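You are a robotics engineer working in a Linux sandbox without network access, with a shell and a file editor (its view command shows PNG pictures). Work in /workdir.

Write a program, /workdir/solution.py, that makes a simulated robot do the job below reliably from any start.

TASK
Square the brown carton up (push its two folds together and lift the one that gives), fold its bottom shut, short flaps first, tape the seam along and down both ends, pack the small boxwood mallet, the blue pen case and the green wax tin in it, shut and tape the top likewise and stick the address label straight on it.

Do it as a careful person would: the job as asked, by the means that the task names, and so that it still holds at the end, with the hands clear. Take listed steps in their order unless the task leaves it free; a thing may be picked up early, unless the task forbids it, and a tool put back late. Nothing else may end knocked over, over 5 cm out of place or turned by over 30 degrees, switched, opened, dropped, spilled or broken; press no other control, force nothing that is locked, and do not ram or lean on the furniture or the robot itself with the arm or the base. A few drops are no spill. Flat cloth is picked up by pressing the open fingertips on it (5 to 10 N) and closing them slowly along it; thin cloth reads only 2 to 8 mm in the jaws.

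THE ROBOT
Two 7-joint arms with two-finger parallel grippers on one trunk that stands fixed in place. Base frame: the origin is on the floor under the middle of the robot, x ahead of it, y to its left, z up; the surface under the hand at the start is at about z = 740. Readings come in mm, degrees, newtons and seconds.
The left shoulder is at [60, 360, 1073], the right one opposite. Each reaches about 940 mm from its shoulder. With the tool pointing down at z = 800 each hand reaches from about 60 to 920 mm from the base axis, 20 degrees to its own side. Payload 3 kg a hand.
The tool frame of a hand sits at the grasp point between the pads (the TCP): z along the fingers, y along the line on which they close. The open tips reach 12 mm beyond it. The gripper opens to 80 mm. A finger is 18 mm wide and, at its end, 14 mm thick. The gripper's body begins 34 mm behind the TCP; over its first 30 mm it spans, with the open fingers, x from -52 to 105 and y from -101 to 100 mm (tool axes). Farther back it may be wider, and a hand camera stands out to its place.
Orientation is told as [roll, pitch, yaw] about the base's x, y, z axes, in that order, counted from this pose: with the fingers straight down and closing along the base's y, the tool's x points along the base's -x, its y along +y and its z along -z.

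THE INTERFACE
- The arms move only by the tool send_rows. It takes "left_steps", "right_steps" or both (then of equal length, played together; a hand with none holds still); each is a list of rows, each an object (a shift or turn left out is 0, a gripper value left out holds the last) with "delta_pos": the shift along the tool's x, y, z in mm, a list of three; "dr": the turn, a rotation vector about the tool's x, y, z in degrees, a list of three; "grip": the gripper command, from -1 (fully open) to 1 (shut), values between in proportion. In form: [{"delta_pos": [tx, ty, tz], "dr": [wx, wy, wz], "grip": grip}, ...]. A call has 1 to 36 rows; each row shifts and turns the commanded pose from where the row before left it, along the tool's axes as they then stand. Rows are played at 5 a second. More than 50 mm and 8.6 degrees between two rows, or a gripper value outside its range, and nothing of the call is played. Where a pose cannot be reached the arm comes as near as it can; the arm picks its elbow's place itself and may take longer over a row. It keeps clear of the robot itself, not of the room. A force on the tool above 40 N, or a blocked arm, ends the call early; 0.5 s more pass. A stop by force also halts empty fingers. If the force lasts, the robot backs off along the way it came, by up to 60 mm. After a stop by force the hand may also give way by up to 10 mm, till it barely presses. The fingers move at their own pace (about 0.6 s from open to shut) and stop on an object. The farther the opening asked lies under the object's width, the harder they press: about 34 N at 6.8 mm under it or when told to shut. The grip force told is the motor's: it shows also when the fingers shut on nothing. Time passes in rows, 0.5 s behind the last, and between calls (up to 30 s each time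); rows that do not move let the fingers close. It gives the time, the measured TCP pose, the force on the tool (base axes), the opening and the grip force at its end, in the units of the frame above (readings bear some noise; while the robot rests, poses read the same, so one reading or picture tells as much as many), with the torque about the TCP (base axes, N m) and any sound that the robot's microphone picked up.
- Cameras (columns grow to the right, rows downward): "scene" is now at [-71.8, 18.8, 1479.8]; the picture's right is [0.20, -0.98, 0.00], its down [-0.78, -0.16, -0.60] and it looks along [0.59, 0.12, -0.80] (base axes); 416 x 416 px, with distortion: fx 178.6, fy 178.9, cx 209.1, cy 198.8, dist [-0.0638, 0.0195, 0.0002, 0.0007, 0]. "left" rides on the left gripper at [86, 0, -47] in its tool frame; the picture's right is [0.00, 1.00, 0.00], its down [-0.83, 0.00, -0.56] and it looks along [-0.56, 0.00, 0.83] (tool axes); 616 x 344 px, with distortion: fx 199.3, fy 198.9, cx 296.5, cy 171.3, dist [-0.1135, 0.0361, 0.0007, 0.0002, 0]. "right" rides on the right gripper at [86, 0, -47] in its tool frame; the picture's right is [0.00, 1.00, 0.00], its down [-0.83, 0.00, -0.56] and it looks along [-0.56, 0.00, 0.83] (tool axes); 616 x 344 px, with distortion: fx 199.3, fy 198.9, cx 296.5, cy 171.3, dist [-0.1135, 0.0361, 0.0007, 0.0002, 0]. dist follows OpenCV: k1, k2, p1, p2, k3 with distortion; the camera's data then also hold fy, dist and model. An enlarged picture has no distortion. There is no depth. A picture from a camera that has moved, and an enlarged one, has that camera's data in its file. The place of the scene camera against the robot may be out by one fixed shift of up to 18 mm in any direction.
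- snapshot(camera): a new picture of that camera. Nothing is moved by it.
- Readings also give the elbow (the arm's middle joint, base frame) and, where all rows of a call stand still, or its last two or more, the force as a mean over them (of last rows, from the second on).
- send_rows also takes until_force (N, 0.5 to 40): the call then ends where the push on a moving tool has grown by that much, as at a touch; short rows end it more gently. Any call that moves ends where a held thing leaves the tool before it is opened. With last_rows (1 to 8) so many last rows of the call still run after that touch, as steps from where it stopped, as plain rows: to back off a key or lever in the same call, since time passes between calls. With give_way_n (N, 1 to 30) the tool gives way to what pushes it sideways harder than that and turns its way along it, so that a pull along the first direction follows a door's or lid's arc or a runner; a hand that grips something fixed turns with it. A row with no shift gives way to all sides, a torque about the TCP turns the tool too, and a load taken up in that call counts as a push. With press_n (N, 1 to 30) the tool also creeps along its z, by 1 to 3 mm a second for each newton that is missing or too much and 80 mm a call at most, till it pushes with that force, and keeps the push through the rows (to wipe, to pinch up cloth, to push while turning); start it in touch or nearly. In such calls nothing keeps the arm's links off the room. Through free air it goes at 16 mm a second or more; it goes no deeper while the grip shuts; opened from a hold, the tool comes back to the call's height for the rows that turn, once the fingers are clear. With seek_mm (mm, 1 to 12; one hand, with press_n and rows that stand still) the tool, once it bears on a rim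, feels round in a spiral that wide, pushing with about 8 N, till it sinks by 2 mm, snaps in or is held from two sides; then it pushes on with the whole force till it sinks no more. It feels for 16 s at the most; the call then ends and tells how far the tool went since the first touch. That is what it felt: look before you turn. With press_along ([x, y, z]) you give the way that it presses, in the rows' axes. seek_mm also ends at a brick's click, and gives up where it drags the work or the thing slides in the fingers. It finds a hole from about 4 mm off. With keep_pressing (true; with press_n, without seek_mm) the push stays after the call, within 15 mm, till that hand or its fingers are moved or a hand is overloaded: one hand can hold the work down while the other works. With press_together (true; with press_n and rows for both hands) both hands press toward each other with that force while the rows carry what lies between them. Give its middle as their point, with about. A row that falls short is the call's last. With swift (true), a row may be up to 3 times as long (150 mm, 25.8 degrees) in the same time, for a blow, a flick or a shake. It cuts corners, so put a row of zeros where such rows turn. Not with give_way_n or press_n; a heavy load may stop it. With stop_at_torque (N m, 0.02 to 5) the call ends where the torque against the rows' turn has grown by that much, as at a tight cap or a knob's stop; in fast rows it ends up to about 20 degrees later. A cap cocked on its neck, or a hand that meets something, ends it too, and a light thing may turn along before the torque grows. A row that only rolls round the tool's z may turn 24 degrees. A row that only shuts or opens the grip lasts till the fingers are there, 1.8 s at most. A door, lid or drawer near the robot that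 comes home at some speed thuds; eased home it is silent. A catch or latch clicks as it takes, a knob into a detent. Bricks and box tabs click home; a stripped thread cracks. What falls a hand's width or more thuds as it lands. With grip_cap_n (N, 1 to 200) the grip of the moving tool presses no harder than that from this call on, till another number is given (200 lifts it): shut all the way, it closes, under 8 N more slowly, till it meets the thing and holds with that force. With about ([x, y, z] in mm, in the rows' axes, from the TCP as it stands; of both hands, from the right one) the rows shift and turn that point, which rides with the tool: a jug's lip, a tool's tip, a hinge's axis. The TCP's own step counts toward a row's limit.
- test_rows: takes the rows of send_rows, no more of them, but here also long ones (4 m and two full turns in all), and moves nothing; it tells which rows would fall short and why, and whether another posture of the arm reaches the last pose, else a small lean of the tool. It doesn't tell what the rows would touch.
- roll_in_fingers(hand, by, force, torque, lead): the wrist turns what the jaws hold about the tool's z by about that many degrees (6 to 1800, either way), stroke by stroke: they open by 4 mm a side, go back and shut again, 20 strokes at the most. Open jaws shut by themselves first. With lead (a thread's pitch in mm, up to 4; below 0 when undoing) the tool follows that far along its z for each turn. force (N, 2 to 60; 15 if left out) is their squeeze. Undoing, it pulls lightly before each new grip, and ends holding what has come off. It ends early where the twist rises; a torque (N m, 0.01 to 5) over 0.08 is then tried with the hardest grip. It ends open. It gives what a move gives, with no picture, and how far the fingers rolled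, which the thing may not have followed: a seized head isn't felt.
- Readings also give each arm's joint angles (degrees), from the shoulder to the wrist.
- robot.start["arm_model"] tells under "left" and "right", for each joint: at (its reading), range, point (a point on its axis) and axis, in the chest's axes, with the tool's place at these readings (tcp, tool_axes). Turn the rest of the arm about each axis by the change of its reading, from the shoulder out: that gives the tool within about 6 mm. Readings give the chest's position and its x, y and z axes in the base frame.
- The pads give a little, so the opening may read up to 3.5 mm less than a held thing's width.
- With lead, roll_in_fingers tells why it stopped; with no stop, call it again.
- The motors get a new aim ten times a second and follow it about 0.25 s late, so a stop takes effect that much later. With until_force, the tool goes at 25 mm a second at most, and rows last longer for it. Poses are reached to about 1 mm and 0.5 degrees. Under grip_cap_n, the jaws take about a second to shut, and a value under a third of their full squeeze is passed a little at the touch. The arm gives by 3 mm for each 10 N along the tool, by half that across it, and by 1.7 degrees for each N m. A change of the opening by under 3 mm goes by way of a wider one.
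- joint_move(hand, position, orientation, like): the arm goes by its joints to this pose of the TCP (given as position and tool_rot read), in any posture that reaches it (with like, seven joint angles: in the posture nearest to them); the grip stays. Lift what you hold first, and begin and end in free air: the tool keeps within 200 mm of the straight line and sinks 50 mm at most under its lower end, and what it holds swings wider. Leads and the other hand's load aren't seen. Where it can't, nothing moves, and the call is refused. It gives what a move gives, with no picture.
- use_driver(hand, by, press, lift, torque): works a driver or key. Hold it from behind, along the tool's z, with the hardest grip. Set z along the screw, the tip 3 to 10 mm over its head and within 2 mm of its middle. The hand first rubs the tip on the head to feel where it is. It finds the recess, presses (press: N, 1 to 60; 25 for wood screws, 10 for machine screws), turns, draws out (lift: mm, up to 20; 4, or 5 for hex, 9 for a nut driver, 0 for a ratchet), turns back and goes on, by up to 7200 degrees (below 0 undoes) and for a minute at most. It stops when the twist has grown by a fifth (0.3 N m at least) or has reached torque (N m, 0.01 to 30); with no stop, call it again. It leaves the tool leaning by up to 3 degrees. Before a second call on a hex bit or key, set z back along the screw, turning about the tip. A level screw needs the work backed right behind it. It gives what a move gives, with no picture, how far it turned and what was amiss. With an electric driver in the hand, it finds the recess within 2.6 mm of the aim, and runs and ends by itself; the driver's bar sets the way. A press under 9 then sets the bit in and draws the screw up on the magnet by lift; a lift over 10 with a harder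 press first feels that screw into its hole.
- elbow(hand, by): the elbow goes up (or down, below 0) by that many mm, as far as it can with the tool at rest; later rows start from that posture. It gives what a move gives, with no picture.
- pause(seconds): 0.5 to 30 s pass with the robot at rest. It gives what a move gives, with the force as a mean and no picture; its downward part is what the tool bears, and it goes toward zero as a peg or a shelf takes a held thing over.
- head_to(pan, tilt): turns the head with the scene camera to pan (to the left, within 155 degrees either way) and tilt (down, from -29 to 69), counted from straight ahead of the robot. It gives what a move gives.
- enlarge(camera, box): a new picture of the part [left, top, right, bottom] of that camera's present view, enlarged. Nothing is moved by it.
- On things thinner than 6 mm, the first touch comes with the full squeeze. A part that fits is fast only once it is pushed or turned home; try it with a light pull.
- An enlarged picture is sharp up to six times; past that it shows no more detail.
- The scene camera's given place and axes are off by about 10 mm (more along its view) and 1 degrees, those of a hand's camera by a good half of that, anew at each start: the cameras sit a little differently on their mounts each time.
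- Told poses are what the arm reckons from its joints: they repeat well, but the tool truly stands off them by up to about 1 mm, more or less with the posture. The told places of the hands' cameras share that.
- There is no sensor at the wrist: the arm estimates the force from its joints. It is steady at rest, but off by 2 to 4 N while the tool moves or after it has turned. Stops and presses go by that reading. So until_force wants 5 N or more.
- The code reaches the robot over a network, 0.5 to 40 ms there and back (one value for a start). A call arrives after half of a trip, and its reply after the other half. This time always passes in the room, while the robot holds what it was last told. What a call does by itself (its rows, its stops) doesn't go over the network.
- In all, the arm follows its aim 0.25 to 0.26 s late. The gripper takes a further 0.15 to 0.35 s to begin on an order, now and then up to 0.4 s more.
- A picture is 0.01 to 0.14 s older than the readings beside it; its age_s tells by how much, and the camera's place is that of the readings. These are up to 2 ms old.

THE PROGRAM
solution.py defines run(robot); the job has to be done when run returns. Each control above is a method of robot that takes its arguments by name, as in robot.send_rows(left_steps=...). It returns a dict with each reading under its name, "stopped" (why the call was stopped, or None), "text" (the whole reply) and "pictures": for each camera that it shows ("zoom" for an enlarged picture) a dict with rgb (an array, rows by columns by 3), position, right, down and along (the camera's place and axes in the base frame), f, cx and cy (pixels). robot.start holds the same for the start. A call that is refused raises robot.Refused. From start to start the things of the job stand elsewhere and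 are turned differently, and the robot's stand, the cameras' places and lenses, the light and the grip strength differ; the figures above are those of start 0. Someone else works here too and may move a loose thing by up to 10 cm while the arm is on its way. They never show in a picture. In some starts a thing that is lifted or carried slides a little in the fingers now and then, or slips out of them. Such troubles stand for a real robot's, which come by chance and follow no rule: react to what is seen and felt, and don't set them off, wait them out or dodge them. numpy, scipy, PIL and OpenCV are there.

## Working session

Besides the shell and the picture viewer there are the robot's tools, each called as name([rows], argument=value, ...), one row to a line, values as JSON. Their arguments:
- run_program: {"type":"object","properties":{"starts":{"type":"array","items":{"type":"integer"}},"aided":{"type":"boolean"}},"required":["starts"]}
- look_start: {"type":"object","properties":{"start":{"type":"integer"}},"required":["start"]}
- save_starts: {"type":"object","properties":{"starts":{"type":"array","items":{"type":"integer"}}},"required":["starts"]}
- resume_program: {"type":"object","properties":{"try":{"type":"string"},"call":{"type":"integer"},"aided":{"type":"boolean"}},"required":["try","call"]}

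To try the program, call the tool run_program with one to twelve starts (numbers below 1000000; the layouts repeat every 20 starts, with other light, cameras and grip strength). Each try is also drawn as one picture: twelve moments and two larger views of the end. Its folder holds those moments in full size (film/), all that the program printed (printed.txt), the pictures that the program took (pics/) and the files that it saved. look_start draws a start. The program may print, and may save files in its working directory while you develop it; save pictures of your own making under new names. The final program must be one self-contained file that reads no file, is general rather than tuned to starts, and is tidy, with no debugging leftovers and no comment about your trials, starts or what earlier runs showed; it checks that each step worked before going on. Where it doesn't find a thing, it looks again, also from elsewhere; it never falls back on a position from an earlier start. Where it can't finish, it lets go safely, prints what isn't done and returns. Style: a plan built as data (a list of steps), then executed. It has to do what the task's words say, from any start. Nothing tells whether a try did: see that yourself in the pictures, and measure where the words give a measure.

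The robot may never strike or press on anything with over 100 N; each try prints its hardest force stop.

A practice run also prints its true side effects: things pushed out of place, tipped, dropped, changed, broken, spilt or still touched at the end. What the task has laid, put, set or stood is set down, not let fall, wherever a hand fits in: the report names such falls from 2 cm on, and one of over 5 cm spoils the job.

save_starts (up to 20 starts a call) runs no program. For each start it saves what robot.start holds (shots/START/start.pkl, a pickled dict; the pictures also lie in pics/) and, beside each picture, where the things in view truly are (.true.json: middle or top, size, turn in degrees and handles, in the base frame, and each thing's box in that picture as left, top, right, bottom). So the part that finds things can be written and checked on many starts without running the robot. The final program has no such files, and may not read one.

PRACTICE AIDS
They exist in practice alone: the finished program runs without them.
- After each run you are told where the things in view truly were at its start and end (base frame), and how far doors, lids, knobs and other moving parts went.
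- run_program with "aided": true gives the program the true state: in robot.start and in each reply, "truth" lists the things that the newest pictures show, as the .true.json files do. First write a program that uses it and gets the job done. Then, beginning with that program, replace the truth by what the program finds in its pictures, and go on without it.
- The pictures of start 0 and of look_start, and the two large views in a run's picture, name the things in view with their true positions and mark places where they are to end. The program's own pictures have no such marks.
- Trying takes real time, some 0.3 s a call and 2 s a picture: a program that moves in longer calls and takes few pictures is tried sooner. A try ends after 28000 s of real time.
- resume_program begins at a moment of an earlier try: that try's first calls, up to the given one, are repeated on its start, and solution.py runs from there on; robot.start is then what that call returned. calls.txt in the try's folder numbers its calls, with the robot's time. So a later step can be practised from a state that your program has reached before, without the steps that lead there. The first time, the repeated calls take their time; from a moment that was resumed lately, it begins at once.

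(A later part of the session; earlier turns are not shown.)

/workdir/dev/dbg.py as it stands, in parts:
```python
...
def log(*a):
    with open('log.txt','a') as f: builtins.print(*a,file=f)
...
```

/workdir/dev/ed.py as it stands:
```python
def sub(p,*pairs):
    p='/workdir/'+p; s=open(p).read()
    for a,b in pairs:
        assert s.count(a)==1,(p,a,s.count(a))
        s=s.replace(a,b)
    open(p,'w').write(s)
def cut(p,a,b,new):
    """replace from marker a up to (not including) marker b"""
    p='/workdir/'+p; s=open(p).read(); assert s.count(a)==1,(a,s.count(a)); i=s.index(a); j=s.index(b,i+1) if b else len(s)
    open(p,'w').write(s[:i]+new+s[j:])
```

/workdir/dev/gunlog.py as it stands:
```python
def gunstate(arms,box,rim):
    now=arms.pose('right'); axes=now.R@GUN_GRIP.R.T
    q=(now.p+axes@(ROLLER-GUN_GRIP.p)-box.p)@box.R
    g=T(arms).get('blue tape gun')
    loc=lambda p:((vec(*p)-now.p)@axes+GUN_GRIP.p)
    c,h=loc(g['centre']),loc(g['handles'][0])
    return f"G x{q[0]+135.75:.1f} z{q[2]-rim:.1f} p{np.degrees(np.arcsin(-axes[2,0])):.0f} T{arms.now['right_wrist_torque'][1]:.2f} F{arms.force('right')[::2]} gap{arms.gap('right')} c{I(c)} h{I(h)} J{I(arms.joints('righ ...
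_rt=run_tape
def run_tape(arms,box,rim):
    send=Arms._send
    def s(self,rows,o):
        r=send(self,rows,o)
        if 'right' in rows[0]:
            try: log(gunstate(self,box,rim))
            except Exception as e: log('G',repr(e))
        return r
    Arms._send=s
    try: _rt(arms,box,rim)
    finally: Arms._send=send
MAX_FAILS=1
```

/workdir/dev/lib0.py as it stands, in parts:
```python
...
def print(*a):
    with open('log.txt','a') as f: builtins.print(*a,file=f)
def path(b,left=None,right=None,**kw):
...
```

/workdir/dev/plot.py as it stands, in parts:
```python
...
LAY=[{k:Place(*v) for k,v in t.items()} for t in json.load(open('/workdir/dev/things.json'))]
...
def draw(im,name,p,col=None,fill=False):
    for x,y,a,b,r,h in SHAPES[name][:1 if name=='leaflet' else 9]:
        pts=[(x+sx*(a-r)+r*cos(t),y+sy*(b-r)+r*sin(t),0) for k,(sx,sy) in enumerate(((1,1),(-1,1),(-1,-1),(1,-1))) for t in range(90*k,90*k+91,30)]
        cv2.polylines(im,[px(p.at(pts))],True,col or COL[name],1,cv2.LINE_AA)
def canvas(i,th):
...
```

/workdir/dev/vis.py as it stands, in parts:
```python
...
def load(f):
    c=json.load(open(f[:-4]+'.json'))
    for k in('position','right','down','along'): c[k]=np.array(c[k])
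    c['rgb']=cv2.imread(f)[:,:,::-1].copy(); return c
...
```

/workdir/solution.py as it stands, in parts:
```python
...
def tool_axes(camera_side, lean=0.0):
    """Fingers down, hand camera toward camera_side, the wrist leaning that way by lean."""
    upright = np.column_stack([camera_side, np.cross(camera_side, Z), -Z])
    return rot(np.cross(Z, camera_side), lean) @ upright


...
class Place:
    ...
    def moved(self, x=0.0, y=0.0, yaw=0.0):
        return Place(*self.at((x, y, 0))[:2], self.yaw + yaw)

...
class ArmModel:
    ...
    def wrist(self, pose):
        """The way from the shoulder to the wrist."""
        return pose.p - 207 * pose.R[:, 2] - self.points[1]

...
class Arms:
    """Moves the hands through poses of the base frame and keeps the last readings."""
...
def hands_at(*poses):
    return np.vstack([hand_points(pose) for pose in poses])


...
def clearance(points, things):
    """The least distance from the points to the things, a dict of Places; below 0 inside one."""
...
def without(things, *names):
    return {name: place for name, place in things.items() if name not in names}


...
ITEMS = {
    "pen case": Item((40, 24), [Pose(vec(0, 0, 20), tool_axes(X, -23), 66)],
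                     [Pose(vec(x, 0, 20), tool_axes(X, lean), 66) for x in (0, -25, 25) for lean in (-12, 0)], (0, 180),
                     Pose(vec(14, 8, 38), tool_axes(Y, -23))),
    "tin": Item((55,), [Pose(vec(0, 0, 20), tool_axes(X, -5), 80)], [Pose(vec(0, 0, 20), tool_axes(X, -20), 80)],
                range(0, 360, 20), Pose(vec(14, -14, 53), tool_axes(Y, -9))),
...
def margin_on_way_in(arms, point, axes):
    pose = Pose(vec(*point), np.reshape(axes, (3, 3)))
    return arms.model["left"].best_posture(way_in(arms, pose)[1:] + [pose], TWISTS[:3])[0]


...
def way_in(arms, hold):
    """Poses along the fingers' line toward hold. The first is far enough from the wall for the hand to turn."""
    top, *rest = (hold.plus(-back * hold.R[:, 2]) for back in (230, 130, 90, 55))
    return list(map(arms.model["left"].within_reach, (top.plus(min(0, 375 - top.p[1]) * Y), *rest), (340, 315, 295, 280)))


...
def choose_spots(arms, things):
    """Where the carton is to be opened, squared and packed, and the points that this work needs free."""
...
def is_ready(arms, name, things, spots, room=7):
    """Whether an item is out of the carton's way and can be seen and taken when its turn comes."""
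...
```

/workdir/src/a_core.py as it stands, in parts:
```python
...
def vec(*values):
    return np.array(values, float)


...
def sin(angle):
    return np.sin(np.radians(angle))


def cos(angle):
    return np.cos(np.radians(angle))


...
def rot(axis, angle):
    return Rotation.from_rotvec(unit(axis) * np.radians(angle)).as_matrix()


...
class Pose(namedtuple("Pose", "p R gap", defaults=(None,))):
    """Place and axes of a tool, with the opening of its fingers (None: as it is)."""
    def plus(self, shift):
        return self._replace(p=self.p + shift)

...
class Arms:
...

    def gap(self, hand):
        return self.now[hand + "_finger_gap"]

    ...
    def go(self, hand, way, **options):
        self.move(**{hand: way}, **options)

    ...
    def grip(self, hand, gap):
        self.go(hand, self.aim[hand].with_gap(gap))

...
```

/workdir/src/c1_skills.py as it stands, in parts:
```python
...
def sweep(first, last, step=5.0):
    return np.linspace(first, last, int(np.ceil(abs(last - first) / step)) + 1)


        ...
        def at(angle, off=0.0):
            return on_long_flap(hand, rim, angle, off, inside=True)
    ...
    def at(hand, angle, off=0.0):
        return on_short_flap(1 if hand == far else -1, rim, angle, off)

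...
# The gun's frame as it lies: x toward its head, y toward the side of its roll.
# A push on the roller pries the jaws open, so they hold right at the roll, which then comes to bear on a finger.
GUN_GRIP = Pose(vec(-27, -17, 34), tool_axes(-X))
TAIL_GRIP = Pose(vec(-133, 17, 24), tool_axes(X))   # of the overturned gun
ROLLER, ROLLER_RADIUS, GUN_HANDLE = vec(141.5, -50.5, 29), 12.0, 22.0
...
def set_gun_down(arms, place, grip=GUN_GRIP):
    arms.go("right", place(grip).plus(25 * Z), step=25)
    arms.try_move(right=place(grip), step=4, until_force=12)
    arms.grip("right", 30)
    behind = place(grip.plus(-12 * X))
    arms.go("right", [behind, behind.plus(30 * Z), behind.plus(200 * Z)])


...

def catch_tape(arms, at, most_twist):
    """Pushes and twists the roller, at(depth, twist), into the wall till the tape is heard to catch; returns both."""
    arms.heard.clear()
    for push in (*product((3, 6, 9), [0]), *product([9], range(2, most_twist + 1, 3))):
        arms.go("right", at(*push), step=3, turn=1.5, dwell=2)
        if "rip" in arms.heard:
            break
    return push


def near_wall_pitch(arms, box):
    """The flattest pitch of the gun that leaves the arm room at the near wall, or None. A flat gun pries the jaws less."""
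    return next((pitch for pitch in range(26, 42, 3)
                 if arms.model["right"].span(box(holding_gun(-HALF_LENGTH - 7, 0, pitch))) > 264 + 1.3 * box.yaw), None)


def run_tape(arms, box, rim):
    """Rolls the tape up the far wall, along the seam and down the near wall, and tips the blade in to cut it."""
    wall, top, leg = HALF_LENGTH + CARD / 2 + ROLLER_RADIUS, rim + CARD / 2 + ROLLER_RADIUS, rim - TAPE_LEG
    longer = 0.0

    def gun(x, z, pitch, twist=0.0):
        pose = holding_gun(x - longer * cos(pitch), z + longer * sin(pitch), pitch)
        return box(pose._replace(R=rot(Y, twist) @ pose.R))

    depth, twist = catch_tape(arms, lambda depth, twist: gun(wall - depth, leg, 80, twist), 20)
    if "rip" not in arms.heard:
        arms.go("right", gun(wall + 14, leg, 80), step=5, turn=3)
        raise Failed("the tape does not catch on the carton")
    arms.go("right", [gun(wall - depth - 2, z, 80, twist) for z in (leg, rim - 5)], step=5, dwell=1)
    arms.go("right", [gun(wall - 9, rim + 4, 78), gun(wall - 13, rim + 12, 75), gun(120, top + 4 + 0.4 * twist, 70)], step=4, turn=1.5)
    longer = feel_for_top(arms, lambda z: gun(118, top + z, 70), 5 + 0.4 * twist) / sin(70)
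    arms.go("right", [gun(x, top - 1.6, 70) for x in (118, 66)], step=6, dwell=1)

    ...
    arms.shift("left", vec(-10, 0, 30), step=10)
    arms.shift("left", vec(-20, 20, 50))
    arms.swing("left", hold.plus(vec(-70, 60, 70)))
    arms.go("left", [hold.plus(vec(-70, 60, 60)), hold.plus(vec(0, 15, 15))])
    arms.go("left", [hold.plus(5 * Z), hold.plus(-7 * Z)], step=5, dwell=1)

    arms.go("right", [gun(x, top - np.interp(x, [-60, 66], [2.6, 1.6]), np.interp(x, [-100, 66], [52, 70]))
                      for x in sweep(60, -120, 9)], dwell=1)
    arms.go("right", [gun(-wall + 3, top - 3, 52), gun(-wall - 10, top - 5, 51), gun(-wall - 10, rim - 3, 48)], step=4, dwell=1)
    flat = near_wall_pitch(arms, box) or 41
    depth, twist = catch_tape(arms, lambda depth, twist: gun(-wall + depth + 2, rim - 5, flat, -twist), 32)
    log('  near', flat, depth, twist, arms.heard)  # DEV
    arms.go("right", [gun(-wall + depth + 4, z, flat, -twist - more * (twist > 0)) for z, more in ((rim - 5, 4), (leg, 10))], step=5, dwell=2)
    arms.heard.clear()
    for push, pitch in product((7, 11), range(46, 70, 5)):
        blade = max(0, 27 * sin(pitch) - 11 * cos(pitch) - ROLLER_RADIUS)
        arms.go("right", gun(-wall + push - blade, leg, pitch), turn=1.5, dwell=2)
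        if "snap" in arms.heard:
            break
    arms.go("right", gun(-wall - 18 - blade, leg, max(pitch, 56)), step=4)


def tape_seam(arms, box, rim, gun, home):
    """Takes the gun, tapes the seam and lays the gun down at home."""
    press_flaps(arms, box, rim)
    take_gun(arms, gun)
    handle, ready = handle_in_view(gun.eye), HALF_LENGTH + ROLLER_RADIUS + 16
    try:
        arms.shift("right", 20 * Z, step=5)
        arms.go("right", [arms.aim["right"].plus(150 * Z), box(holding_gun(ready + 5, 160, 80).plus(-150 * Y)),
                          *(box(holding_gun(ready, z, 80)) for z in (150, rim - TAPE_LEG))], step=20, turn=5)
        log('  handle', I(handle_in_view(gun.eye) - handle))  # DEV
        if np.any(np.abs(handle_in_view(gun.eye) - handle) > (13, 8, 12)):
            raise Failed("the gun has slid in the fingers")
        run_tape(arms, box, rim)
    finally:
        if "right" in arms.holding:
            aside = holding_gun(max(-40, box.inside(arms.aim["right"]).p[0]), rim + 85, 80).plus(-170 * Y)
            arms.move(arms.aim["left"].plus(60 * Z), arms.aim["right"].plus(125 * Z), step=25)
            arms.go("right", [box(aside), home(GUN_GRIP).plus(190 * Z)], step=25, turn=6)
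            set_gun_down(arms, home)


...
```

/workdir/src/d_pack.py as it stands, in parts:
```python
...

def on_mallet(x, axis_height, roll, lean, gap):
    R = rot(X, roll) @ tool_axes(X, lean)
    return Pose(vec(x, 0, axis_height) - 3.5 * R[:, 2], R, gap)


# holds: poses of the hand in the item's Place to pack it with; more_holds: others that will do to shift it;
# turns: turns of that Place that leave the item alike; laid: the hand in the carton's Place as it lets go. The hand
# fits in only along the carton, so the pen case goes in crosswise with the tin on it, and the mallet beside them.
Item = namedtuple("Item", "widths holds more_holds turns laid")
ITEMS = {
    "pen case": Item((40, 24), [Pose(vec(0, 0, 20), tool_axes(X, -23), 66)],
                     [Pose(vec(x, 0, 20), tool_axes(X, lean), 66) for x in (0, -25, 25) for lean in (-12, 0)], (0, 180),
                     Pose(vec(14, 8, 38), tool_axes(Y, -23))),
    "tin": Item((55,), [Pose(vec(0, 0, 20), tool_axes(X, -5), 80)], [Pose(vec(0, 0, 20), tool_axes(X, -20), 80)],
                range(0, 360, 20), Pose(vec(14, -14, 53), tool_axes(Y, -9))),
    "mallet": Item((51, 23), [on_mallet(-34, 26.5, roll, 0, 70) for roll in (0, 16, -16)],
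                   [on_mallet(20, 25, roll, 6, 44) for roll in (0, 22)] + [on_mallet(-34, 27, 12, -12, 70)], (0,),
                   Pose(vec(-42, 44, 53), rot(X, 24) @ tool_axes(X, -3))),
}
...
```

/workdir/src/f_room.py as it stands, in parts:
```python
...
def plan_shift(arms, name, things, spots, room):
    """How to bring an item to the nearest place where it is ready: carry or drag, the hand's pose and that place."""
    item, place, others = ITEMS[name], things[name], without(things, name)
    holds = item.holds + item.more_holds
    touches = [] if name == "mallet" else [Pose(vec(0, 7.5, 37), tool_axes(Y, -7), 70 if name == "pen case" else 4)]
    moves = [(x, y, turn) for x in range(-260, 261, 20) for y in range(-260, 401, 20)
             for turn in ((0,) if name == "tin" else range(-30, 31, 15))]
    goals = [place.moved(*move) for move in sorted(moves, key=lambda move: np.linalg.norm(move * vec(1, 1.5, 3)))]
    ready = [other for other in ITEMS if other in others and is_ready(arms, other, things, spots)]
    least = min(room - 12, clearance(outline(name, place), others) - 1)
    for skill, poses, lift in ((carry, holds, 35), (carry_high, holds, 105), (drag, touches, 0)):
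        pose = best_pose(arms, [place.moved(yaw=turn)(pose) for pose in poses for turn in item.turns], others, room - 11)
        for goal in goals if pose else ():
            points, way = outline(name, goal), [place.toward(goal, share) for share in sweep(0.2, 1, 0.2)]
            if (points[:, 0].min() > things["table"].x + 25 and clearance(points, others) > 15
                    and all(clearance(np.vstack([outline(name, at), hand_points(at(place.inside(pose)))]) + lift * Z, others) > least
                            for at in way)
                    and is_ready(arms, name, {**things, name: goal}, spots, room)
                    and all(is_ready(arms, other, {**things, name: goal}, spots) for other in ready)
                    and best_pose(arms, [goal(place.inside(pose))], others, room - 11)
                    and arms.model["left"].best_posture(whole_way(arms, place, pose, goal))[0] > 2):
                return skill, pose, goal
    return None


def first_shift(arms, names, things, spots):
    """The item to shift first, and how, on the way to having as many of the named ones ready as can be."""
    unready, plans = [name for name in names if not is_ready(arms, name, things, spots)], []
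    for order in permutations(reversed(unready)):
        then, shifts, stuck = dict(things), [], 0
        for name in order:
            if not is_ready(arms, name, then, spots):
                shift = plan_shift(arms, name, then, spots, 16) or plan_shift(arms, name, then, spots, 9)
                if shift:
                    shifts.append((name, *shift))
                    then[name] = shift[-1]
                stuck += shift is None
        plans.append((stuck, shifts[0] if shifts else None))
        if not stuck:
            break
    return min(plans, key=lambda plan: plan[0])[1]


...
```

resume_program(try="083_start25", call=148, aided=true)

```text
start 25: the program ran to its end; ended at 456 s after 80 calls; force stops 0; side effects: none; picture: runs/084_start25/film.png
truly, at the start (base frame, mm): small boxwood mallet middle [375.0, 287.0, 765.0], turned 3.0 degrees; brown carton inside top [519.0, -35.0, 828.0], turned -106.0 degrees; blue pen case middle [613.0, 202.0, 752.0], turned 44.0 degrees; green wax tin middle [481.0, 263.0, 752.0], turned 55.0 degrees; address label middle [742.0, 199.0, 815.0], turned -77.0 degrees; brown carton back top flap middle [603.0, -237.0, 752.0], turned to 0.0 degrees (shut 90.0, open 0.0); leaflet middle [856.0, -317.0, 873.0], turned -93.0 degrees; brown carton front top flap middle [651.0, -74.0, 742.0], turned to 0.0 degrees (shut 90.0, open 0.0); brown carton left top flap middle [658.0, -39.0, 749.0], turned to 0.0 degrees (shut 90.0, open 0.0); label feeder middle [767.0, 205.0, 777.0], turned -77.0 degrees; brown carton back wall middle [513.0, -210.0, 752.0], turned to 178.0 degrees (shut 90.0, open 0.0); brown carton left wall middle [571.0, -14.0, 749.0], turned to 2.0 degrees (shut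 90.0, open 0.0); brown carton left bottom flap middle [485.0, 12.0, 749.0], turned to 0.0 degrees (shut 90.0, open 0.0); brown carton back bottom flap middle [423.0, -184.0, 752.0], turned to 0.0 degrees (shut 90.0, open 0.0); brown carton front bottom flap middle [471.0, -21.0, 742.0], turned to 0.0 degrees (shut 90.0, open 0.0); blue tape gun middle [544.0, -445.0, 769.0], turned 21.0 degrees
truly, at the end (base frame, mm): brown carton middle [534.0, 81.0, 876.0], turned -168.0 degrees; small boxwood mallet middle [375.0, 287.0, 765.0], turned 3.0 degrees; brown carton inside top [552.0, -4.0, 921.0], turned -168.0 degrees; blue pen case middle [588.0, 315.0, 752.0], turned 29.0 degrees; green wax tin middle [481.0, 263.0, 752.0], turned 55.0 degrees; address label middle [742.0, 199.0, 815.0], turned -77.0 degrees; brown carton back bottom flap middle [561.0, -47.0, 927.0], turned to 90.0 degrees (shut 90.0, open 0.0); brown carton back wall middle [570.0, -89.0, 876.0], turned to 90.1 degrees (shut 90.0, open 0.0); brown carton right bottom flap middle [475.0, -20.0, 923.0], turned to 89.9 degrees (shut 90.0, open 0.0); brown carton front bottom flap middle [543.0, 39.0, 927.0], turned to 90.2 degrees (shut 90.0, open 0.0); blue tape gun middle [546.0, -467.0, 769.0], turned -10.0 degrees; brown carton right wall middle [433.0, -29.0, 876.0], turned to 89.9 degrees (shut 90.0, open 0.0); brown carton left bottom flap middle [629.0, 12.0, 923.0], turned to 89.9 degrees (shut 90.0, open 0.0); brown carton front top flap middle [534.0, 81.0, 783.0], turned to -0.3 degrees (shut 90.0, open 0.0)
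truly, parts that move: brown carton back top flap turns from 90 (shut) to 0 (open) degrees: 0 at the start, -0.2 to 1.2 on the way, 0.9 at the end; brown carton front top flap turns from 90 (shut) to 0 (open) degrees: 0 at the start, -0.3 to 2.6 on the way, -0.3 at the end; brown carton left top flap turns from 90 (shut) to 0 (open) degrees: 0 at the start, 0 to 0 on the way, 0 at the end; brown carton back wall turns from 90 (shut) to 0 (open) degrees: 178 at the start, 45 to 178 on the way, 90.1 at the end; brown carton left wall turns from 90 (shut) to 0 (open) degrees: 2 at the start, 2 to 135 on the way, 89.9 at the end; brown carton left bottom flap turns from 90 (shut) to 0 (open) degrees: 0 at the start, 0 to 105.8 on the way, 89.9 at the end; brown carton back bottom flap turns from 90 (shut) to 0 (open) degrees: 0 at the start, -49.6 to 90.3 on the way, 90 at the end; brown carton front bottom flap turns from 90 (shut) to 0 (open) degrees: 0 at the start, -49.6 to 90.3 on the way, 90.2 at the end
```

```bash
cd /workdir/runs/084_start25; grep -E "^G|near|tape \[|FAIL|handle" log.txt | cut -c1-150; cat printed.txt
```

```text
  tape [[0.42, 0.55, 0.41, 0.43, 0.45], [-0.02, 0.1, -0.04, -0.02, -0.01]]
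  handle [0,1,-6]
G x270.2 z-45.3 p80 T-0.17 F[ 1.6 -2. ] gap22.0 c[0,0,28] h[-94,-17,29] J[95,87,76,40] 
G x269.6 z-44.0 p79 T-0.36 F[ 3.4 -2.8] gap22.0 c[1,0,27] h[-93,-17,29] J[96,87,76,39] 
G x267.2 z-43.9 p79 T-0.50 F[ 4.7 -2.5] gap22.0 c[0,1,27] h[-93,-18,29] J[97,87,76,39]  rip
G x265.1 z-2.6 p79 T-0.48 F[ 4.2 -3.7] gap22.4 c[0,1,28] h[-92,-19,30] J[97,87,76,42]  rip
G x255.0 z19.5 p70 T0.27 F[ 0.  -2.5] gap22.0 c[1,0,28] h[-93,-18,30] J[105,90,77,32] 
G x253.9 z20.7 p70 T0.25 F[ 0.5 -3.2] gap22.0 c[1,0,28] h[-93,-17,29] J[106,90,77,32] 
G x253.6 z19.4 p70 T0.19 F[-0.3 -1.4] gap22.0 c[1,0,28] h[-93,-17,29] J[106,90,77,32] 
G x254.2 z18.7 p70 T0.26 F[-0.7 -3. ] gap22.0 c[1,0,28] h[-93,-17,29] J[106,90,77,32] 
G x253.8 z16.6 p70 T0.22 F[-0.2 -2.3] gap22.0 c[1,0,27] h[-93,-17,29] J[106,90,77,32] 
G x253.6 z16.1 p70 T0.25 F[ 1.1 -2.1] gap22.0 c[1,1,27] h[-92,-17,29] J[106,90,77,32] 
G x254.0 z14.8 p70 T0.25 F[ 0.1 -2.6] gap22.0 c[1,1,27] h[-92,-17,30] J[106,90,77,32] 
G x254.6 z14.0 p70 T0.13 F[ 0.5 -1.7] gap22.0 c[1,0,27] h[-93,-18,30] J[106,90,77,31] 
G x255.8 z13.5 p69 T-0.11 F[0.9 2. ] gap22.0 c[1,1,27] h[-92,-17,30] J[106,90,77,31]  rip
G x203.9 z14.3 p69 T-0.21 F[0.1 5. ] gap22.0 c[1,0,28] h[-93,-18,29] J[117,93,78,27]  rip
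G x19.3 z13.7 p51 T-0.39 F[1.  3.9] gap22.0 c[1,0,28] h[-92,-18,29] J[160,106,87,2]  rip, rip, rip
G x-9.1 z-3.5 p48 T0.37 F[-0.5 -1.5] gap22.0 c[1,0,28] h[-93,-17,29] J[166,110,88,-3] 
G x5.0 z-5.4 p32 T0.66 F[-3.9 -2.7] gap22.8 c[3,-2,28] h[-92,-13,29] J[170,112,89,-24] 
G x7.4 z-6.1 p33 T0.71 F[-3.7 -2.6] gap23.2 c[3,-3,28] h[-92,-12,30] J[170,111,89,-24] 
G x10.3 z-6.6 p33 T0.71 F[-4.1 -3.7] gap23.6 c[3,-3,28] h[-91,-11,30] J[169,111,89,-24] 
G x14.7 z-2.0 p31 T0.72 F[-3.6 -2.5] gap24.0 c[4,-4,28] h[-91,-8,29] J[169,111,89,-26] 
G x21.2 z5.8 p27 T0.67 F[-3.9 -3.7] gap24.8 c[4,-5,28] h[-91,-5,29] J[169,111,89,-30] 
G x26.3 z12.5 p24 T0.71 F[-3.6 -3.1] gap25.6 c[4,-7,28] h[-91,-3,29] J[169,111,89,-32] 
G x31.9 z21.2 p21 T0.49 F[-1.7 -3.4] gap26.0 c[4,-9,29] h[-91,1,29] J[169,111,89,-36] 
G x35.6 z27.9 p18 T0.65 F[-2.6 -5.8] gap26.4 c[4,-11,29] h[-90,3,29] J[169,111,89,-39] 
G x40.4 z36.2 p15 T0.51 F[-2.9 -3.2] gap27.2 c[3,-13,28] h[-90,7,29] J[169,111,89,-42] 
G x44.2 z44.3 p12 T0.57 F[-2.4 -3.6] gap27.2 c[3,-13,28] h[-90,9,29] J[169,111,89,-45] 
G x47.4 z52.3 p9 T0.50 F[-2.1 -4.3] gap27.6 c[2,-16,28] h[-89,12,29] J[169,111,89,-48] 
G x51.0 z61.6 p6 T0.48 F[-2.1 -3.7] gap28.0 c[2,-17,28] h[-88,15,29] J[169,111,89,-51] 
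G x53.3 z70.4 p3 T0.38 F[-2.6 -3.4] gap28.0 c[1,-19,28] h[-88,17,29] J[169,111,89,-54] 
G x55.0 z78.9 p0 T0.48 F[-1.4 -3.2] gap28.0 c[0,-20,28] h[-87,19,29] J[169,111,89,-57] 
  near 32 9 32 []
G x56.4 z58.9 p-8 T1.66 F[-13.6  -1.6] gap28.0 c[-1,-20,28] h[-87,20,30] J[167,109,88,-74]  rip, rip
G x14.7 z-42.8 p43 T0.23 F[ 0.1 -3.6] gap28.0 c[0,-21,28] h[-87,19,29] J[164,108,87,-19]  snap
G x9.9 z-45.3 p45 T0.16 F[-0.4 -3.6] gap28.0 c[0,-21,28] h[-87,20,30] J[164,107,87,-16] 
G x-15.9 z-46.3 p55 T0.09 F[ 0.4 -4. ] gap28.0 c[-1,-21,28] h[-86,19,30] J[164,108,88,-3] 
  tape [[1.18, 1.2, 1.21, 1.2, 1.07], [0.74, 0.75, 0.76, 0.76, 0.62]]
```

```bash
cd /workdir; python3 - <<'E'
import sys; sys.path.insert(0,'dev')
from ed import *
s=open('src/c1_skills.py').read()
a=s.index('def catch_tape'); b=s.index('def near_wall_pitch')
s=s[:a]+'''def push_roller(arms, at, depths, twists, enough):
    """Pushes and then twists the roller, at(depth, twist), into a wall till enough() holds; returns depth and twist."""
    arms.heard.clear()
    for push in (*product(depths, [0]), *product(depths[-1:], twists)):
        arms.go("right", at(*push), step=3, turn=1.5, dwell=2)
        if enough():
            break
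    return push


'''+s[b:]
a=s.index('    arms.go("right", [gun(-wall + 3, top - 3, 52)'); b=s.index('def tape_seam')
s=s[:a]+'''    flat = near_wall_pitch(arms, box) or 41
    arms.go("right", [gun(-wall + 3, top - 3, 52), gun(-wall - 10, top - 5, 51), gun(-wall - 10, rim - 3, 48),
                      gun(-wall - 3, rim - 3, flat)], step=4, turn=2, dwell=3)
    firm = arms.torque("right")[1] + sin(flat) + 0.2 * cos(flat)   # 6 N on the roller
    depth, twist = push_roller(arms, lambda depth, twist: gun(depth - wall, rim - 3, flat, -twist), (3, 5, 7, 9), sweep(1.5, 45, 1.5),
                               lambda: arms.torque("right")[1] > firm)
    log('  near', flat, depth, twist, arms.heard)  # DEV
    arms.go("right", [gun(depth + more - wall, z, flat, -twist) for z, more in ((rim - 3, 1), (leg, 2.5))], step=5, dwell=2)
    arms.heard.clear()
    for more, pitch in product((2, 6), range(46, 70, 5)):
        blade = max(0, 27 * sin(pitch) - 11 * cos(pitch) - ROLLER_RADIUS)
        arms.go("right", gun(depth + more - wall - blade, leg, pitch, -twist), turn=1.5, dwell=2)
        if "snap" in arms.heard:
            break
    arms.go("right", gun(-wall - 18 - blade, leg, max(pitch, 56), -twist), step=4)


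'''+s[b:]
open('src/c1_skills.py','w').write(s)
sub('src/c1_skills.py',
('catch_tape(arms, lambda depth, twist: gun(wall - depth, leg, 80, twist), 20)','push_roller(arms, lambda depth, twist: gun(wall - depth, leg, 80, twist), (3, 6, 9), range(2, 21, 3),\n                               lambda: "rip" in arms.heard)'),
('''            arms.go("right", [box(aside), home(GUN_GRIP).plus(190 * Z)], step=25, turn=6)
            set_gun_down(arms, home)''','''            grip = Pose(GUN_GRIP.p, rot(Z, 5 * max(0, arms.gap("right") - GUN_HANDLE)) @ GUN_GRIP.R)
            arms.go("right", [box(aside), home(grip).plus(190 * Z)], step=25, turn=6)
            set_gun_down(arms, home, grip)'''),
('    arms.grip("right", 30)\n','    arms.grip("right", arms.gap("right") + 8)\n'),
('# A push on the roller pries the jaws open, so they hold right at the roll, which then comes to bear on a finger.\n',
 '# A push on the roller may turn the handle in the jaws, which it pries open by 1 mm for each 5 degrees, till the\n# gun bears on a finger: with the jaws right at the roll, that is at once one way and after 30 degrees the other.\n'))
sub('src/a_core.py',('    def gap(self, hand):','    def torque(self, hand):\n        return vec(*self.now[hand + "_wrist_torque"])\n\n    def gap(self, hand):'))
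E
dev/resume 083_start25 'tape the bottom' 'tape the bottom' dev/gunlog.py
```

```text
call 148
```

resume_program(try="083_start25", call=148, aided=true)

```text
start 25: the program ran to its end; ended at 464 s after 95 calls; force stops 0; side effects: none; picture: runs/085_start25/film.png
truly, at the start (base frame, mm): small boxwood mallet middle [375.0, 287.0, 765.0], turned 3.0 degrees; brown carton inside top [519.0, -35.0, 828.0], turned -106.0 degrees; blue pen case middle [613.0, 202.0, 752.0], turned 44.0 degrees; green wax tin middle [481.0, 263.0, 752.0], turned 55.0 degrees; address label middle [742.0, 199.0, 815.0], turned -77.0 degrees; brown carton back top flap middle [603.0, -237.0, 752.0], turned to 0.0 degrees (shut 90.0, open 0.0); leaflet middle [856.0, -317.0, 873.0], turned -93.0 degrees; brown carton front top flap middle [651.0, -74.0, 742.0], turned to 0.0 degrees (shut 90.0, open 0.0); brown carton left top flap middle [658.0, -39.0, 749.0], turned to 0.0 degrees (shut 90.0, open 0.0); label feeder middle [767.0, 205.0, 777.0], turned -77.0 degrees; brown carton back wall middle [513.0, -210.0, 752.0], turned to 178.0 degrees (shut 90.0, open 0.0); brown carton left wall middle [571.0, -14.0, 749.0], turned to 2.0 degrees (shut 90.0, open 0.0); brown carton left bottom flap middle [485.0, 12.0, 749.0], turned to 0.0 degrees (shut 90.0, open 0.0); brown carton back bottom flap middle [423.0, -184.0, 752.0], turned to 0.0 degrees (shut 90.0, open 0.0); brown carton front bottom flap middle [471.0, -21.0, 742.0], turned to 0.0 degrees (shut 90.0, open 0.0); blue tape gun middle [544.0, -445.0, 769.0], turned 21.0 degrees
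truly, at the end (base frame, mm): brown carton middle [533.0, 78.0, 876.0], turned -172.0 degrees; small boxwood mallet middle [375.0, 287.0, 765.0], turned 3.0 degrees; brown carton inside top [545.0, -8.0, 921.0], turned -172.0 degrees; blue pen case middle [588.0, 315.0, 752.0], turned 29.0 degrees; green wax tin middle [481.0, 263.0, 752.0], turned 55.0 degrees; address label middle [742.0, 199.0, 815.0], turned -77.0 degrees; brown carton back wall middle [556.0, -94.0, 876.0], turned to 90.0 degrees (shut 90.0, open 0.0); brown carton back bottom flap middle [551.0, -51.0, 927.0], turned to 89.9 degrees (shut 90.0, open 0.0); blue tape gun middle [538.0, -450.0, 769.0], turned 22.0 degrees; brown carton right bottom flap middle [467.0, -18.0, 923.0], turned to 89.9 degrees (shut 90.0, open 0.0); brown carton front bottom flap middle [539.0, 35.0, 927.0], turned to 90.2 degrees (shut 90.0, open 0.0); brown carton right wall middle [424.0, -24.0, 876.0], turned to 90.0 degrees (shut 90.0, open 0.0); brown carton back top flap middle [556.0, -94.0, 783.0], turned to 0.7 degrees (shut 90.0, open 0.0); brown carton front top flap middle [533.0, 78.0, 783.0], turned to 0.7 degrees (shut 90.0, open 0.0)
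truly, parts that move: brown carton back top flap turns from 90 (shut) to 0 (open) degrees: 0 at the start, 0 to 1 on the way, 0.7 at the end; brown carton front top flap turns from 90 (shut) to 0 (open) degrees: 0 at the start, 0 to 0.9 on the way, 0.7 at the end; brown carton left top flap turns from 90 (shut) to 0 (open) degrees: 0 at the start, 0 to 0 on the way, 0 at the end; brown carton back wall turns from 90 (shut) to 0 (open) degrees: 178 at the start, 90 to 178 on the way, 90 at the end; brown carton left wall turns from 90 (shut) to 0 (open) degrees: 2 at the start, 2 to 90 on the way, 90 at the end; brown carton left bottom flap turns from 90 (shut) to 0 (open) degrees: 0 at the start, 0 to 90 on the way, 89.9 at the end; brown carton back bottom flap turns from 90 (shut) to 0 (open) degrees: 0 at the start, 0 to 90.3 on the way, 89.9 at the end; brown carton front bottom flap turns from 90 (shut) to 0 (open) degrees: 0 at the start, 0 to 90.3 on the way, 90.2 at the end
```

```bash
cd /workdir/runs/085_start25; grep -E "^G|near|tape \[|FAIL|handle|seen" log.txt | cut -c1-150 | tail -38; cat printed.txt
```

```text
G x18.4 z14.8 p51 T-0.19 F[-0.1  3.3] gap22.0 c[1,0,28] h[-92,-17,30] J[160,107,87,3]  rip, rip, rip
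G x-3.1 z-1.9 p32 T0.43 F[ 0.7 -2.7] gap22.0 c[1,0,28] h[-92,-17,30] J[172,112,89,-23] 
G x0.2 z-4.3 p33 T0.73 F[-4.2 -3.1] gap22.0 c[3,-1,27] h[-91,-15,29] J[171,112,88,-23] 
G x2.2 z-4.0 p33 T0.68 F[-4.  -3.2] gap22.4 c[3,-1,28] h[-91,-14,30] J[170,112,88,-23] 
G x4.6 z-4.1 p33 T0.72 F[-4.5 -3.1] gap22.8 c[4,-2,28] h[-91,-13,30] J[170,111,88,-23] 
G x6.7 z-3.8 p33 T0.71 F[-4.3 -3. ] gap23.2 c[4,-2,28] h[-91,-12,29] J[169,111,88,-23] 
G x10.1 z-0.3 p32 T0.72 F[-3.8 -2.5] gap23.6 c[5,-4,28] h[-91,-11,30] J[169,111,88,-25] 
G x13.6 z3.6 p30 T0.72 F[-3.9 -3.8] gap24.0 c[4,-4,27] h[-90,-9,30] J[169,111,88,-26] 
G x16.6 z7.2 p28 T0.75 F[-3.7 -3.9] gap24.4 c[5,-5,28] h[-90,-7,30] J[169,112,89,-28] 
G x19.4 z10.3 p27 T0.80 F[-3.2 -3.4] gap24.8 c[5,-6,28] h[-90,-5,29] J[170,111,89,-29] 
G x22.3 z14.1 p25 T0.73 F[-3.8 -3.6] gap25.2 c[5,-7,28] h[-90,-4,29] J[169,111,89,-31] 
G x25.2 z18.0 p24 T0.76 F[-3.1 -4.1] gap25.6 c[5,-8,28] h[-90,-3,29] J[169,111,89,-32] 
G x26.8 z21.4 p22 T0.75 F[-2.7 -3.7] gap26.0 c[5,-8,28] h[-90,-2,29] J[170,112,89,-34] 
G x30.1 z25.3 p21 T0.68 F[-3.1 -3.3] gap26.4 c[5,-9,28] h[-90,0,29] J[170,112,89,-36] 
G x32.7 z29.2 p19 T0.66 F[-3.2 -4.5] gap26.4 c[4,-10,28] h[-90,2,29] J[169,112,89,-37] 
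G x34.5 z32.8 p18 T0.66 F[-3.6 -3.4] gap26.8 c[5,-10,28] h[-90,3,29] J[170,112,89,-38] 
G x37.1 z37.7 p16 T0.50 F[-2.8 -3.3] gap27.2 c[4,-12,28] h[-90,4,30] J[170,112,89,-40] 
G x38.9 z40.8 p15 T0.63 F[-2.4 -3.5] gap27.2 c[4,-12,28] h[-90,6,29] J[170,112,89,-41] 
G x40.3 z44.9 p13 T0.65 F[-2.5 -3.2] gap27.6 c[4,-13,28] h[-89,7,29] J[170,112,89,-43] 
G x42.8 z49.6 p12 T0.59 F[-3.6 -4.5] gap27.6 c[3,-14,28] h[-89,9,29] J[169,112,89,-44] 
G x44.6 z53.9 p10 T0.57 F[-1.9 -3.1] gap28.0 c[3,-15,28] h[-89,9,29] J[169,112,89,-46] 
G x46.1 z58.0 p8 T0.59 F[-2.2 -4. ] gap28.0 c[2,-15,28] h[-88,12,29] J[170,112,89,-48] 
G x47.6 z61.7 p7 T0.63 F[-2.8 -3.9] gap28.0 c[2,-16,28] h[-88,13,29] J[169,112,90,-49] 
G x49.2 z67.2 p5 T0.55 F[-1.6 -3.8] gap28.4 c[2,-17,28] h[-88,15,29] J[169,112,89,-51] 
G x50.3 z71.0 p4 T0.59 F[-3.  -3.6] gap28.4 c[2,-18,29] h[-87,16,29] J[169,112,90,-52] 
G x51.1 z74.9 p3 T0.58 F[-2.4 -2.5] gap28.4 c[1,-19,29] h[-87,16,29] J[170,112,89,-53] 
G x52.0 z79.2 p1 T0.57 F[-2.1 -3.5] gap28.4 c[0,-19,29] h[-87,18,28] J[170,112,90,-55] 
G x53.0 z85.0 p-1 T0.60 F[-3.  -3.8] gap28.4 c[1,-20,29] h[-87,19,29] J[170,112,89,-57] 
G x53.5 z89.5 p-2 T0.48 F[-1.8 -3.4] gap28.4 c[0,-22,29] h[-85,20,29] J[170,112,90,-58] 
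G x53.5 z90.3 p-3 T0.88 F[-4.3 -4.8] gap28.4 c[0,-22,29] h[-86,20,29] J[170,112,89,-59]  rip
G x53.0 z93.5 p-4 T1.13 F[-7.9 -4. ] gap28.4 c[0,-21,28] h[-85,21,29] J[170,112,90,-60] 
  near 32 9 37.5 ['rip']
G x55.3 z49.7 p-4 T1.19 F[-8.7 -2.3] gap28.4 c[-1,-22,28] h[-86,21,29] J[168,110,88,-70]  rip
G x77.5 z36.2 p10 T1.08 F[-6.3 -3. ] gap28.4 c[0,-22,28] h[-86,21,29] J[163,108,87,-51] 
G x82.9 z30.8 p15 T1.07 F[-7.7 -3.5] gap28.4 c[-1,-21,28] h[-85,20,30] J[162,108,87,-45]  snap
G x63.6 z27.7 p18 T0.34 F[ 1.  -4.3] gap28.8 c[-1,-22,27] h[-86,21,30] J[164,109,88,-40] 
  seen box (545,-7,7) 0.86 moved [1.8,0.8,0.2] err [-0.5,0.3,-1.2]
  tape [[1.19, 1.19, 1.21, 1.21, 1.12], [0.75, 0.75, 0.77, 0.77, 0.66]]
```

```bash
cd /workdir; cat /tmp/p.py; sed -n 1,200p dev/plot.py | cut -c1-200 | head -40
```

```text
import sys,time; sys.path[:0]=['/workdir','/workdir/dev']
from plot import *
import solution as so, pickle
class R: start=pickle.load(open('/workdir/shots/0/start.pkl','rb'))
arms=Arms(R)
ps=so.plan_shift
def p(a,n,t,s,r):
    t0=time.time(); x=ps(a,n,t,s,r); print('  ',n,r,x and (x[0].__name__,x[2]),round(time.time()-t0),flush=True); return x
so.plan_shift=p
for i in map(int,sys.argv[1:]):
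    th=dict(LAY[i]); sp=choose_spots(arms,th); print(i,sp[:3],flush=True)
    first_shift(arms,ITEMS,th,sp)
import sys,json; sys.path[:0]=['/workdir','/workdir/dev']
from solution import *
Place.__repr__=lambda p:f"({p.x:.0f},{p.y:.0f},{p.yaw:.0f})"
LAY=[{k:Place(*v) for k,v in t.items()} for t in json.load(open('/workdir/dev/things.json'))]
S=.36
def px(P): P=np.atleast_2d(P); return np.c_[(600-P[:,1])*S,(1000-P[:,0])*S].round().astype(np.int32)
COL={'pen case':(200,60,0),'tin':(0,150,0),'mallet':(0,190,220),'feeder':(0,0,0),'gun':(255,120,0),'leaflet':(150,150,150),'flat carton':(70,120,180),'open carton':(0,0,255)}
def draw(im,name,p,col=None,fill=False):
    for x,y,a,b,r,h in SHAPES[name][:1 if name=='leaflet' else 9]:
        pts=[(x+sx*(a-r)+r*cos(t),y+sy*(b-r)+r*sin(t),0) for k,(sx,sy) in enumerate(((1,1),(-1,1),(-1,-1),(1,-1))) for t in range(90*k,90*k+91,30)]
        cv2.polylines(im,[px(p.at(pts))],True,col or COL[name],1,cv2.LINE_AA)
def canvas(i,th):
    im=np.full((int(830*S),int(1180*S),3),255,np.uint8)
    for x in range(200,1001,100): cv2.line(im,*px([(x,600),(x,-600)]).tolist(),(235,235,235)); cv2.putText(im,str(x//100),px((x,598))[0].tolist(),0,.35,(0,0,0))
    for y in range(-500,501,100): cv2.line(im,*px([(100,y),(1000,y)]).tolist(),(235,235,235) if y else (200,200,200))
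    t=th['table']; cv2.polylines(im,[px([(1000,t.y),(t.x,t.y),(t.x,-700)])],False,(0,0,0))
    for n,p in th.items():
        if n in COL: draw(im,n,p)
    cv2.putText(im,str(i),(390,20),0,.6,(0,0,255),2); cv2.rectangle(im,(0,0),im.shape[1::-1],(0,0,0))
    return im
def save(ims,cols=4):
    ims=ims+[ims[0]*0]*(-len(ims)%cols); cv2.imwrite('/workdir/view/a.png',np.vstack([np.hstack(ims[i:i+cols]) for i in range(0,len(ims),cols)]))
if __name__=='__main__':
    ims=[]
    for i,th in enumerate(LAY):
        im=canvas(i,th); draw(im,'open carton',Place(545,-10)); ims.append(im)
    save(ims)
```

```bash
cd /workdir; dev/mk; cat > /tmp/q.py <<'E'
import sys,time; sys.path[:0]=['/workdir','/workdir/dev']
from plot import *
import solution as so, pickle
class R: start=pickle.load(open('/workdir/shots/0/start.pkl','rb'))
arms=Arms(R)
th=dict(LAY[0]); sp=choose_spots(arms,th); print(th,sp[:3])
name='pen case'; item=ITEMS[name]; place=th[name]; others=without(th,name)
for n in ITEMS: print(n,is_ready(arms,n,th,sp))
touch=[Pose(vec(0, 7.5, 37), tool_axes(Y, -7), 70)]
then={**without(th,'flat carton',name),'open carton':sp.work}
for k,p in enumerate(item.holds+item.more_holds+touch):
  for turn in item.turns:
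    pose=place.moved(yaw=turn)(p); pts=hands_at(*way_in(arms, pose)[1:], pose)
    print(k,turn,{n:round(clearance(pts,{n:v})) for n,v in {**others,**then}.items() if clearance(pts,{n:v})<20},round(np.linalg.norm(arms.model['left'].wrist(pose))),round(margin_on_way_in(arms, tuple(pose.p), tuple(pose.R.flat))))
im=canvas(0,th); draw(im,'open carton',sp.work); cv2.imwrite('view/a.png',cv2.resize(im,None,fx=2,fy=2))
E
python3 /tmp/q.py; timeout 300 python3 /tmp/p.py 0; grep -h "shift\|spots" runs/07[0-9]_start0/log.txt runs/083_start20/log.txt
```

```text
{'gun': (418,-416,10), 'feeder': (569,236,-0), 'leaflet': (711,-290,0), 'pen case': (462,256,-88), 'tin': (384,210,-0), 'mallet': (298,252,90), 'flat carton': (409,-92,0), 'table': (219,534,0)} ((450,-70,20), (470,-150,0), (530,-20,0))
pen case False
tin True
mallet True
0 0 {'feeder': -22, 'tin': 14} 419 20
0 180 {'feeder': -29, 'tin': 13, 'open carton': 4} 462 29
1 0 {'feeder': -23, 'tin': 15} 420 16
1 180 {'feeder': -27, 'tin': 16} 444 18
2 0 {'feeder': -22, 'tin': 17, 'open carton': 10} 429 8
2 180 {'feeder': -22, 'tin': 17} 429 9
3 0 {'feeder': -19} 417 16
3 180 {'feeder': -27, 'tin': 4, 'open carton': 12} 453 19
4 0 {'feeder': -22} 423 7
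4 180 {'feeder': -22, 'tin': 4} 436 10
5 0 {'feeder': -27, 'tin': 4, 'open carton': -2} 426 15
5 180 {'feeder': -27} 435 16
6 0 {'feeder': -22, 'tin': 4, 'open carton': -15} 436 9
6 180 {'feeder': -22} 423 8
7 0 {'feeder': 20, 'open carton': 17} 409 3
7 180 {'feeder': 0, 'open carton': 18} 442 20
0 ((450,-70,20), (470,-150,0), (530,-20,0))
   pen case 16 None 48
   pen case 9 None 42
  spots (440,-70,20) (480,-160,0) (530,-20,0)grep: runs/07[0-9]_start0/log.txt: No such file or directory
```

```bash
cd /workdir; python3 - <<'E'
import sys; sys.path.insert(0,'dev')
from ed import *
sub('src/f_room.py',
('''    touches = [] if name == "mallet" else [Pose(vec(0, 7.5, 37), tool_axes(Y, -7), 70 if name == "pen case" else 4)]\n''',''),
('(drag, touches, 0)','(drag, item.touches, 0)'),
('shift = plan_shift(arms, name, then, spots, 16) or plan_shift(arms, name, then, spots, 9)','shift = next(filter(None, (plan_shift(arms, name, then, spots, room) for room in (16, 9))), None)'))
sub('src/d_pack.py',
('''# turns: turns of that Place that leave the item alike; laid: the hand in the carton's Place as it lets go. The hand
# fits in only along the carton, so the pen case goes in crosswise with the tin on it, and the mallet beside them.
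Item = namedtuple("Item", "widths holds more_holds turns laid")''',
'''# touches: poses to drag it with; turns: turns of that Place that leave the item alike; laid: the hand in the
# carton's Place as it lets go. The hand fits in only along the carton, so the pen case goes in crosswise with the tin
# on it, and the mallet beside them.
Item = namedtuple("Item", "widths holds more_holds touches turns laid")'''),
('''for lean in (-12, 0)], (0, 180),
                     Pose(vec(14, 8, 38)''','''for lean in (-12, 0)],
                     [on_lid(70, yaw) for yaw in (0, 10, -10)], (0, 180), Pose(vec(14, 8, 38)'''),
('''                range(0, 360, 20), Pose''','''                [on_lid(4)], range(0, 360, 20), Pose'''),
('''[on_mallet(-34, 27, 12, -12, 70)], (0,),
                   Pose(''','''[on_mallet(-34, 27, 12, -12, 70)],
                   [], (0,), Pose('''),
('''def on_mallet(''','''def on_lid(gap, yaw=0):
    return Pose(rot(Z, yaw) @ vec(0, 7.5, 37), rot(Z, yaw) @ tool_axes(Y, -7), gap)


def on_mallet('''))
sub('src/f_room.py',('shift = next(filter(None, (plan_shift(arms, name, then, spots, room) for room in (16, 9))), None)','shift = plan_shift(arms, name, then, spots, 16) or plan_shift(arms, name, then, spots, 9)'))
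E
dev/mk; timeout 300 python3 /tmp/p.py 0 9; sed 's/ [a-z][a-z]:-\?[0-9]*//g' runs/083_start21/log.txt | grep -n "FAIL\|confirm\|seen pen\|== \|shift" | cut -c1-170 | sed -n '1,200p' | awk '/pack the pen/{f=1} f' | head -60
```

```text
0 ((450,-70,20), (470,-150,0), (530,-20,0))
   pen case 16 None 36
   pen case 9 None 36
9 ((550,-120,0), (550,-130,0), (570,-10,0))
   tin 16 ('carry', (589,389,-0)) 4
   pen case 16 None 6
   pen case 9 ('drag', (661,445,-71)) 2
286:== pack the pen case
289:  seen pen case (720,287,86) 1.00 moved [0.1,0.0,0.0] err [-1.2,-2.2,-0.1]
292:  confirm navy [-3.1,-39.9,-0.0] 1.00
293:FAIL pack the pen case Failed('it is no longer where it was seen') ['pack:1867', 'take:1267', 'come_to:1263', 'confirm:677']
302:  seen pen case (712,250,86) 0.59 moved [-8.2,-37.1,-0.0] err [2.7,54.7,-0.2]
306:  confirm navy [-1.7,-54.4,0.0] 1.00
307:FAIL pack the pen case Failed('it is no longer where it was seen') ['pack:1867', 'take:1267', 'come_to:1263', 'confirm:677']
315:  seen pen case (712,250,85) 0.58 moved [0.3,0.1,-0.5] err [3.0,54.8,-0.6]
318:  confirm navy [-2.0,-54.6,0.7] 1.00
319:FAIL pack the pen case Failed('it is no longer where it was seen') ['pack:1867', 'take:1267', 'come_to:1263', 'confirm:677']
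327:  seen pen case (712,249,85) 0.58 moved [-0.2,-0.4,-0.0] err [2.7,54.4,-0.7]
330:  confirm navy [-1.7,-54.1,0.6] 1.00
331:FAIL pack the pen case Failed('it is no longer where it was seen') ['pack:1867', 'take:1267', 'come_to:1263', 'confirm:677']
339:  seen pen case (711,249,86) 0.59 moved [-0.3,-0.1,0.5] err [2.5,54.3,-0.1]
342:  confirm navy [-1.5,-54.3,0.1] 1.00
343:FAIL pack the pen case Failed('it is no longer where it was seen') ['pack:1867', 'take:1267', 'come_to:1263', 'confirm:677']
355:  seen pen case (710,199,86) 0.59 moved [-1.5,-50.3,-0.1] err [0.9,4.0,-0.3]
357:  seen pen case (712,250,86) 0.59 moved [1.6,50.9,-0.1] err [2.5,54.9,-0.4]
358:  shift pen case carry (712,250,86) (715,290,86)
371:  seen pen case (712,250,86) 0.81 moved [-2.6,-40.0,0.5] err [0.1,14.8,0.1]
372:  shift pen case carry (712,250,86) (715,290,86)
384:  seen pen case (713,274,86) 1.00 moved [-1.6,-16.1,0.0] err [-1.8,-1.4,0.1]
415:== pack the tin
422:  confirm green [-0.0,1.6,-0.5] 0.97
430:  confirm taped card [0.2,-0.1,0.1] 0.92
449:== pack the mallet
455:  confirm yellow [1.5,0.5,0.2] 0.77
463:  confirm taped card [0.8,-0.2,-0.1] 0.74
483:== fold the short top flaps
490:  confirm taped card [0.4,0.3,-0.2] 0.47
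500:== fold the long top flaps
505:  confirm taped card [0.4,-0.3,0.0] 0.84
521:== tape the top
529:  confirm taped card [0.1,0.3,0.1] 0.42
534:  confirm blue [0.6,1.8,-0.5] 0.64
589:== stick the label on
596:FAIL stick the label on Failed('stopped in row 5 (left hand): the force on the tool passed its limit at 40 N (the readings are from after the stop); the commanded pos
609:FAIL stick the label on Failed('stopped in row 5 (left hand): the force on the tool passed its limit at 46 N (the readings are from after the stop); the commanded pos
622:FAIL stick the label on Failed('stopped in row 5 (left hand): the force on the tool passed its limit at 57 N (the readings are from after the stop); the commanded pos
635:FAIL stick the label on Failed('stopped in row 5 (left hand): the force on the tool passed its limit at 40 N (the readings are from after the stop); the commanded pos
```

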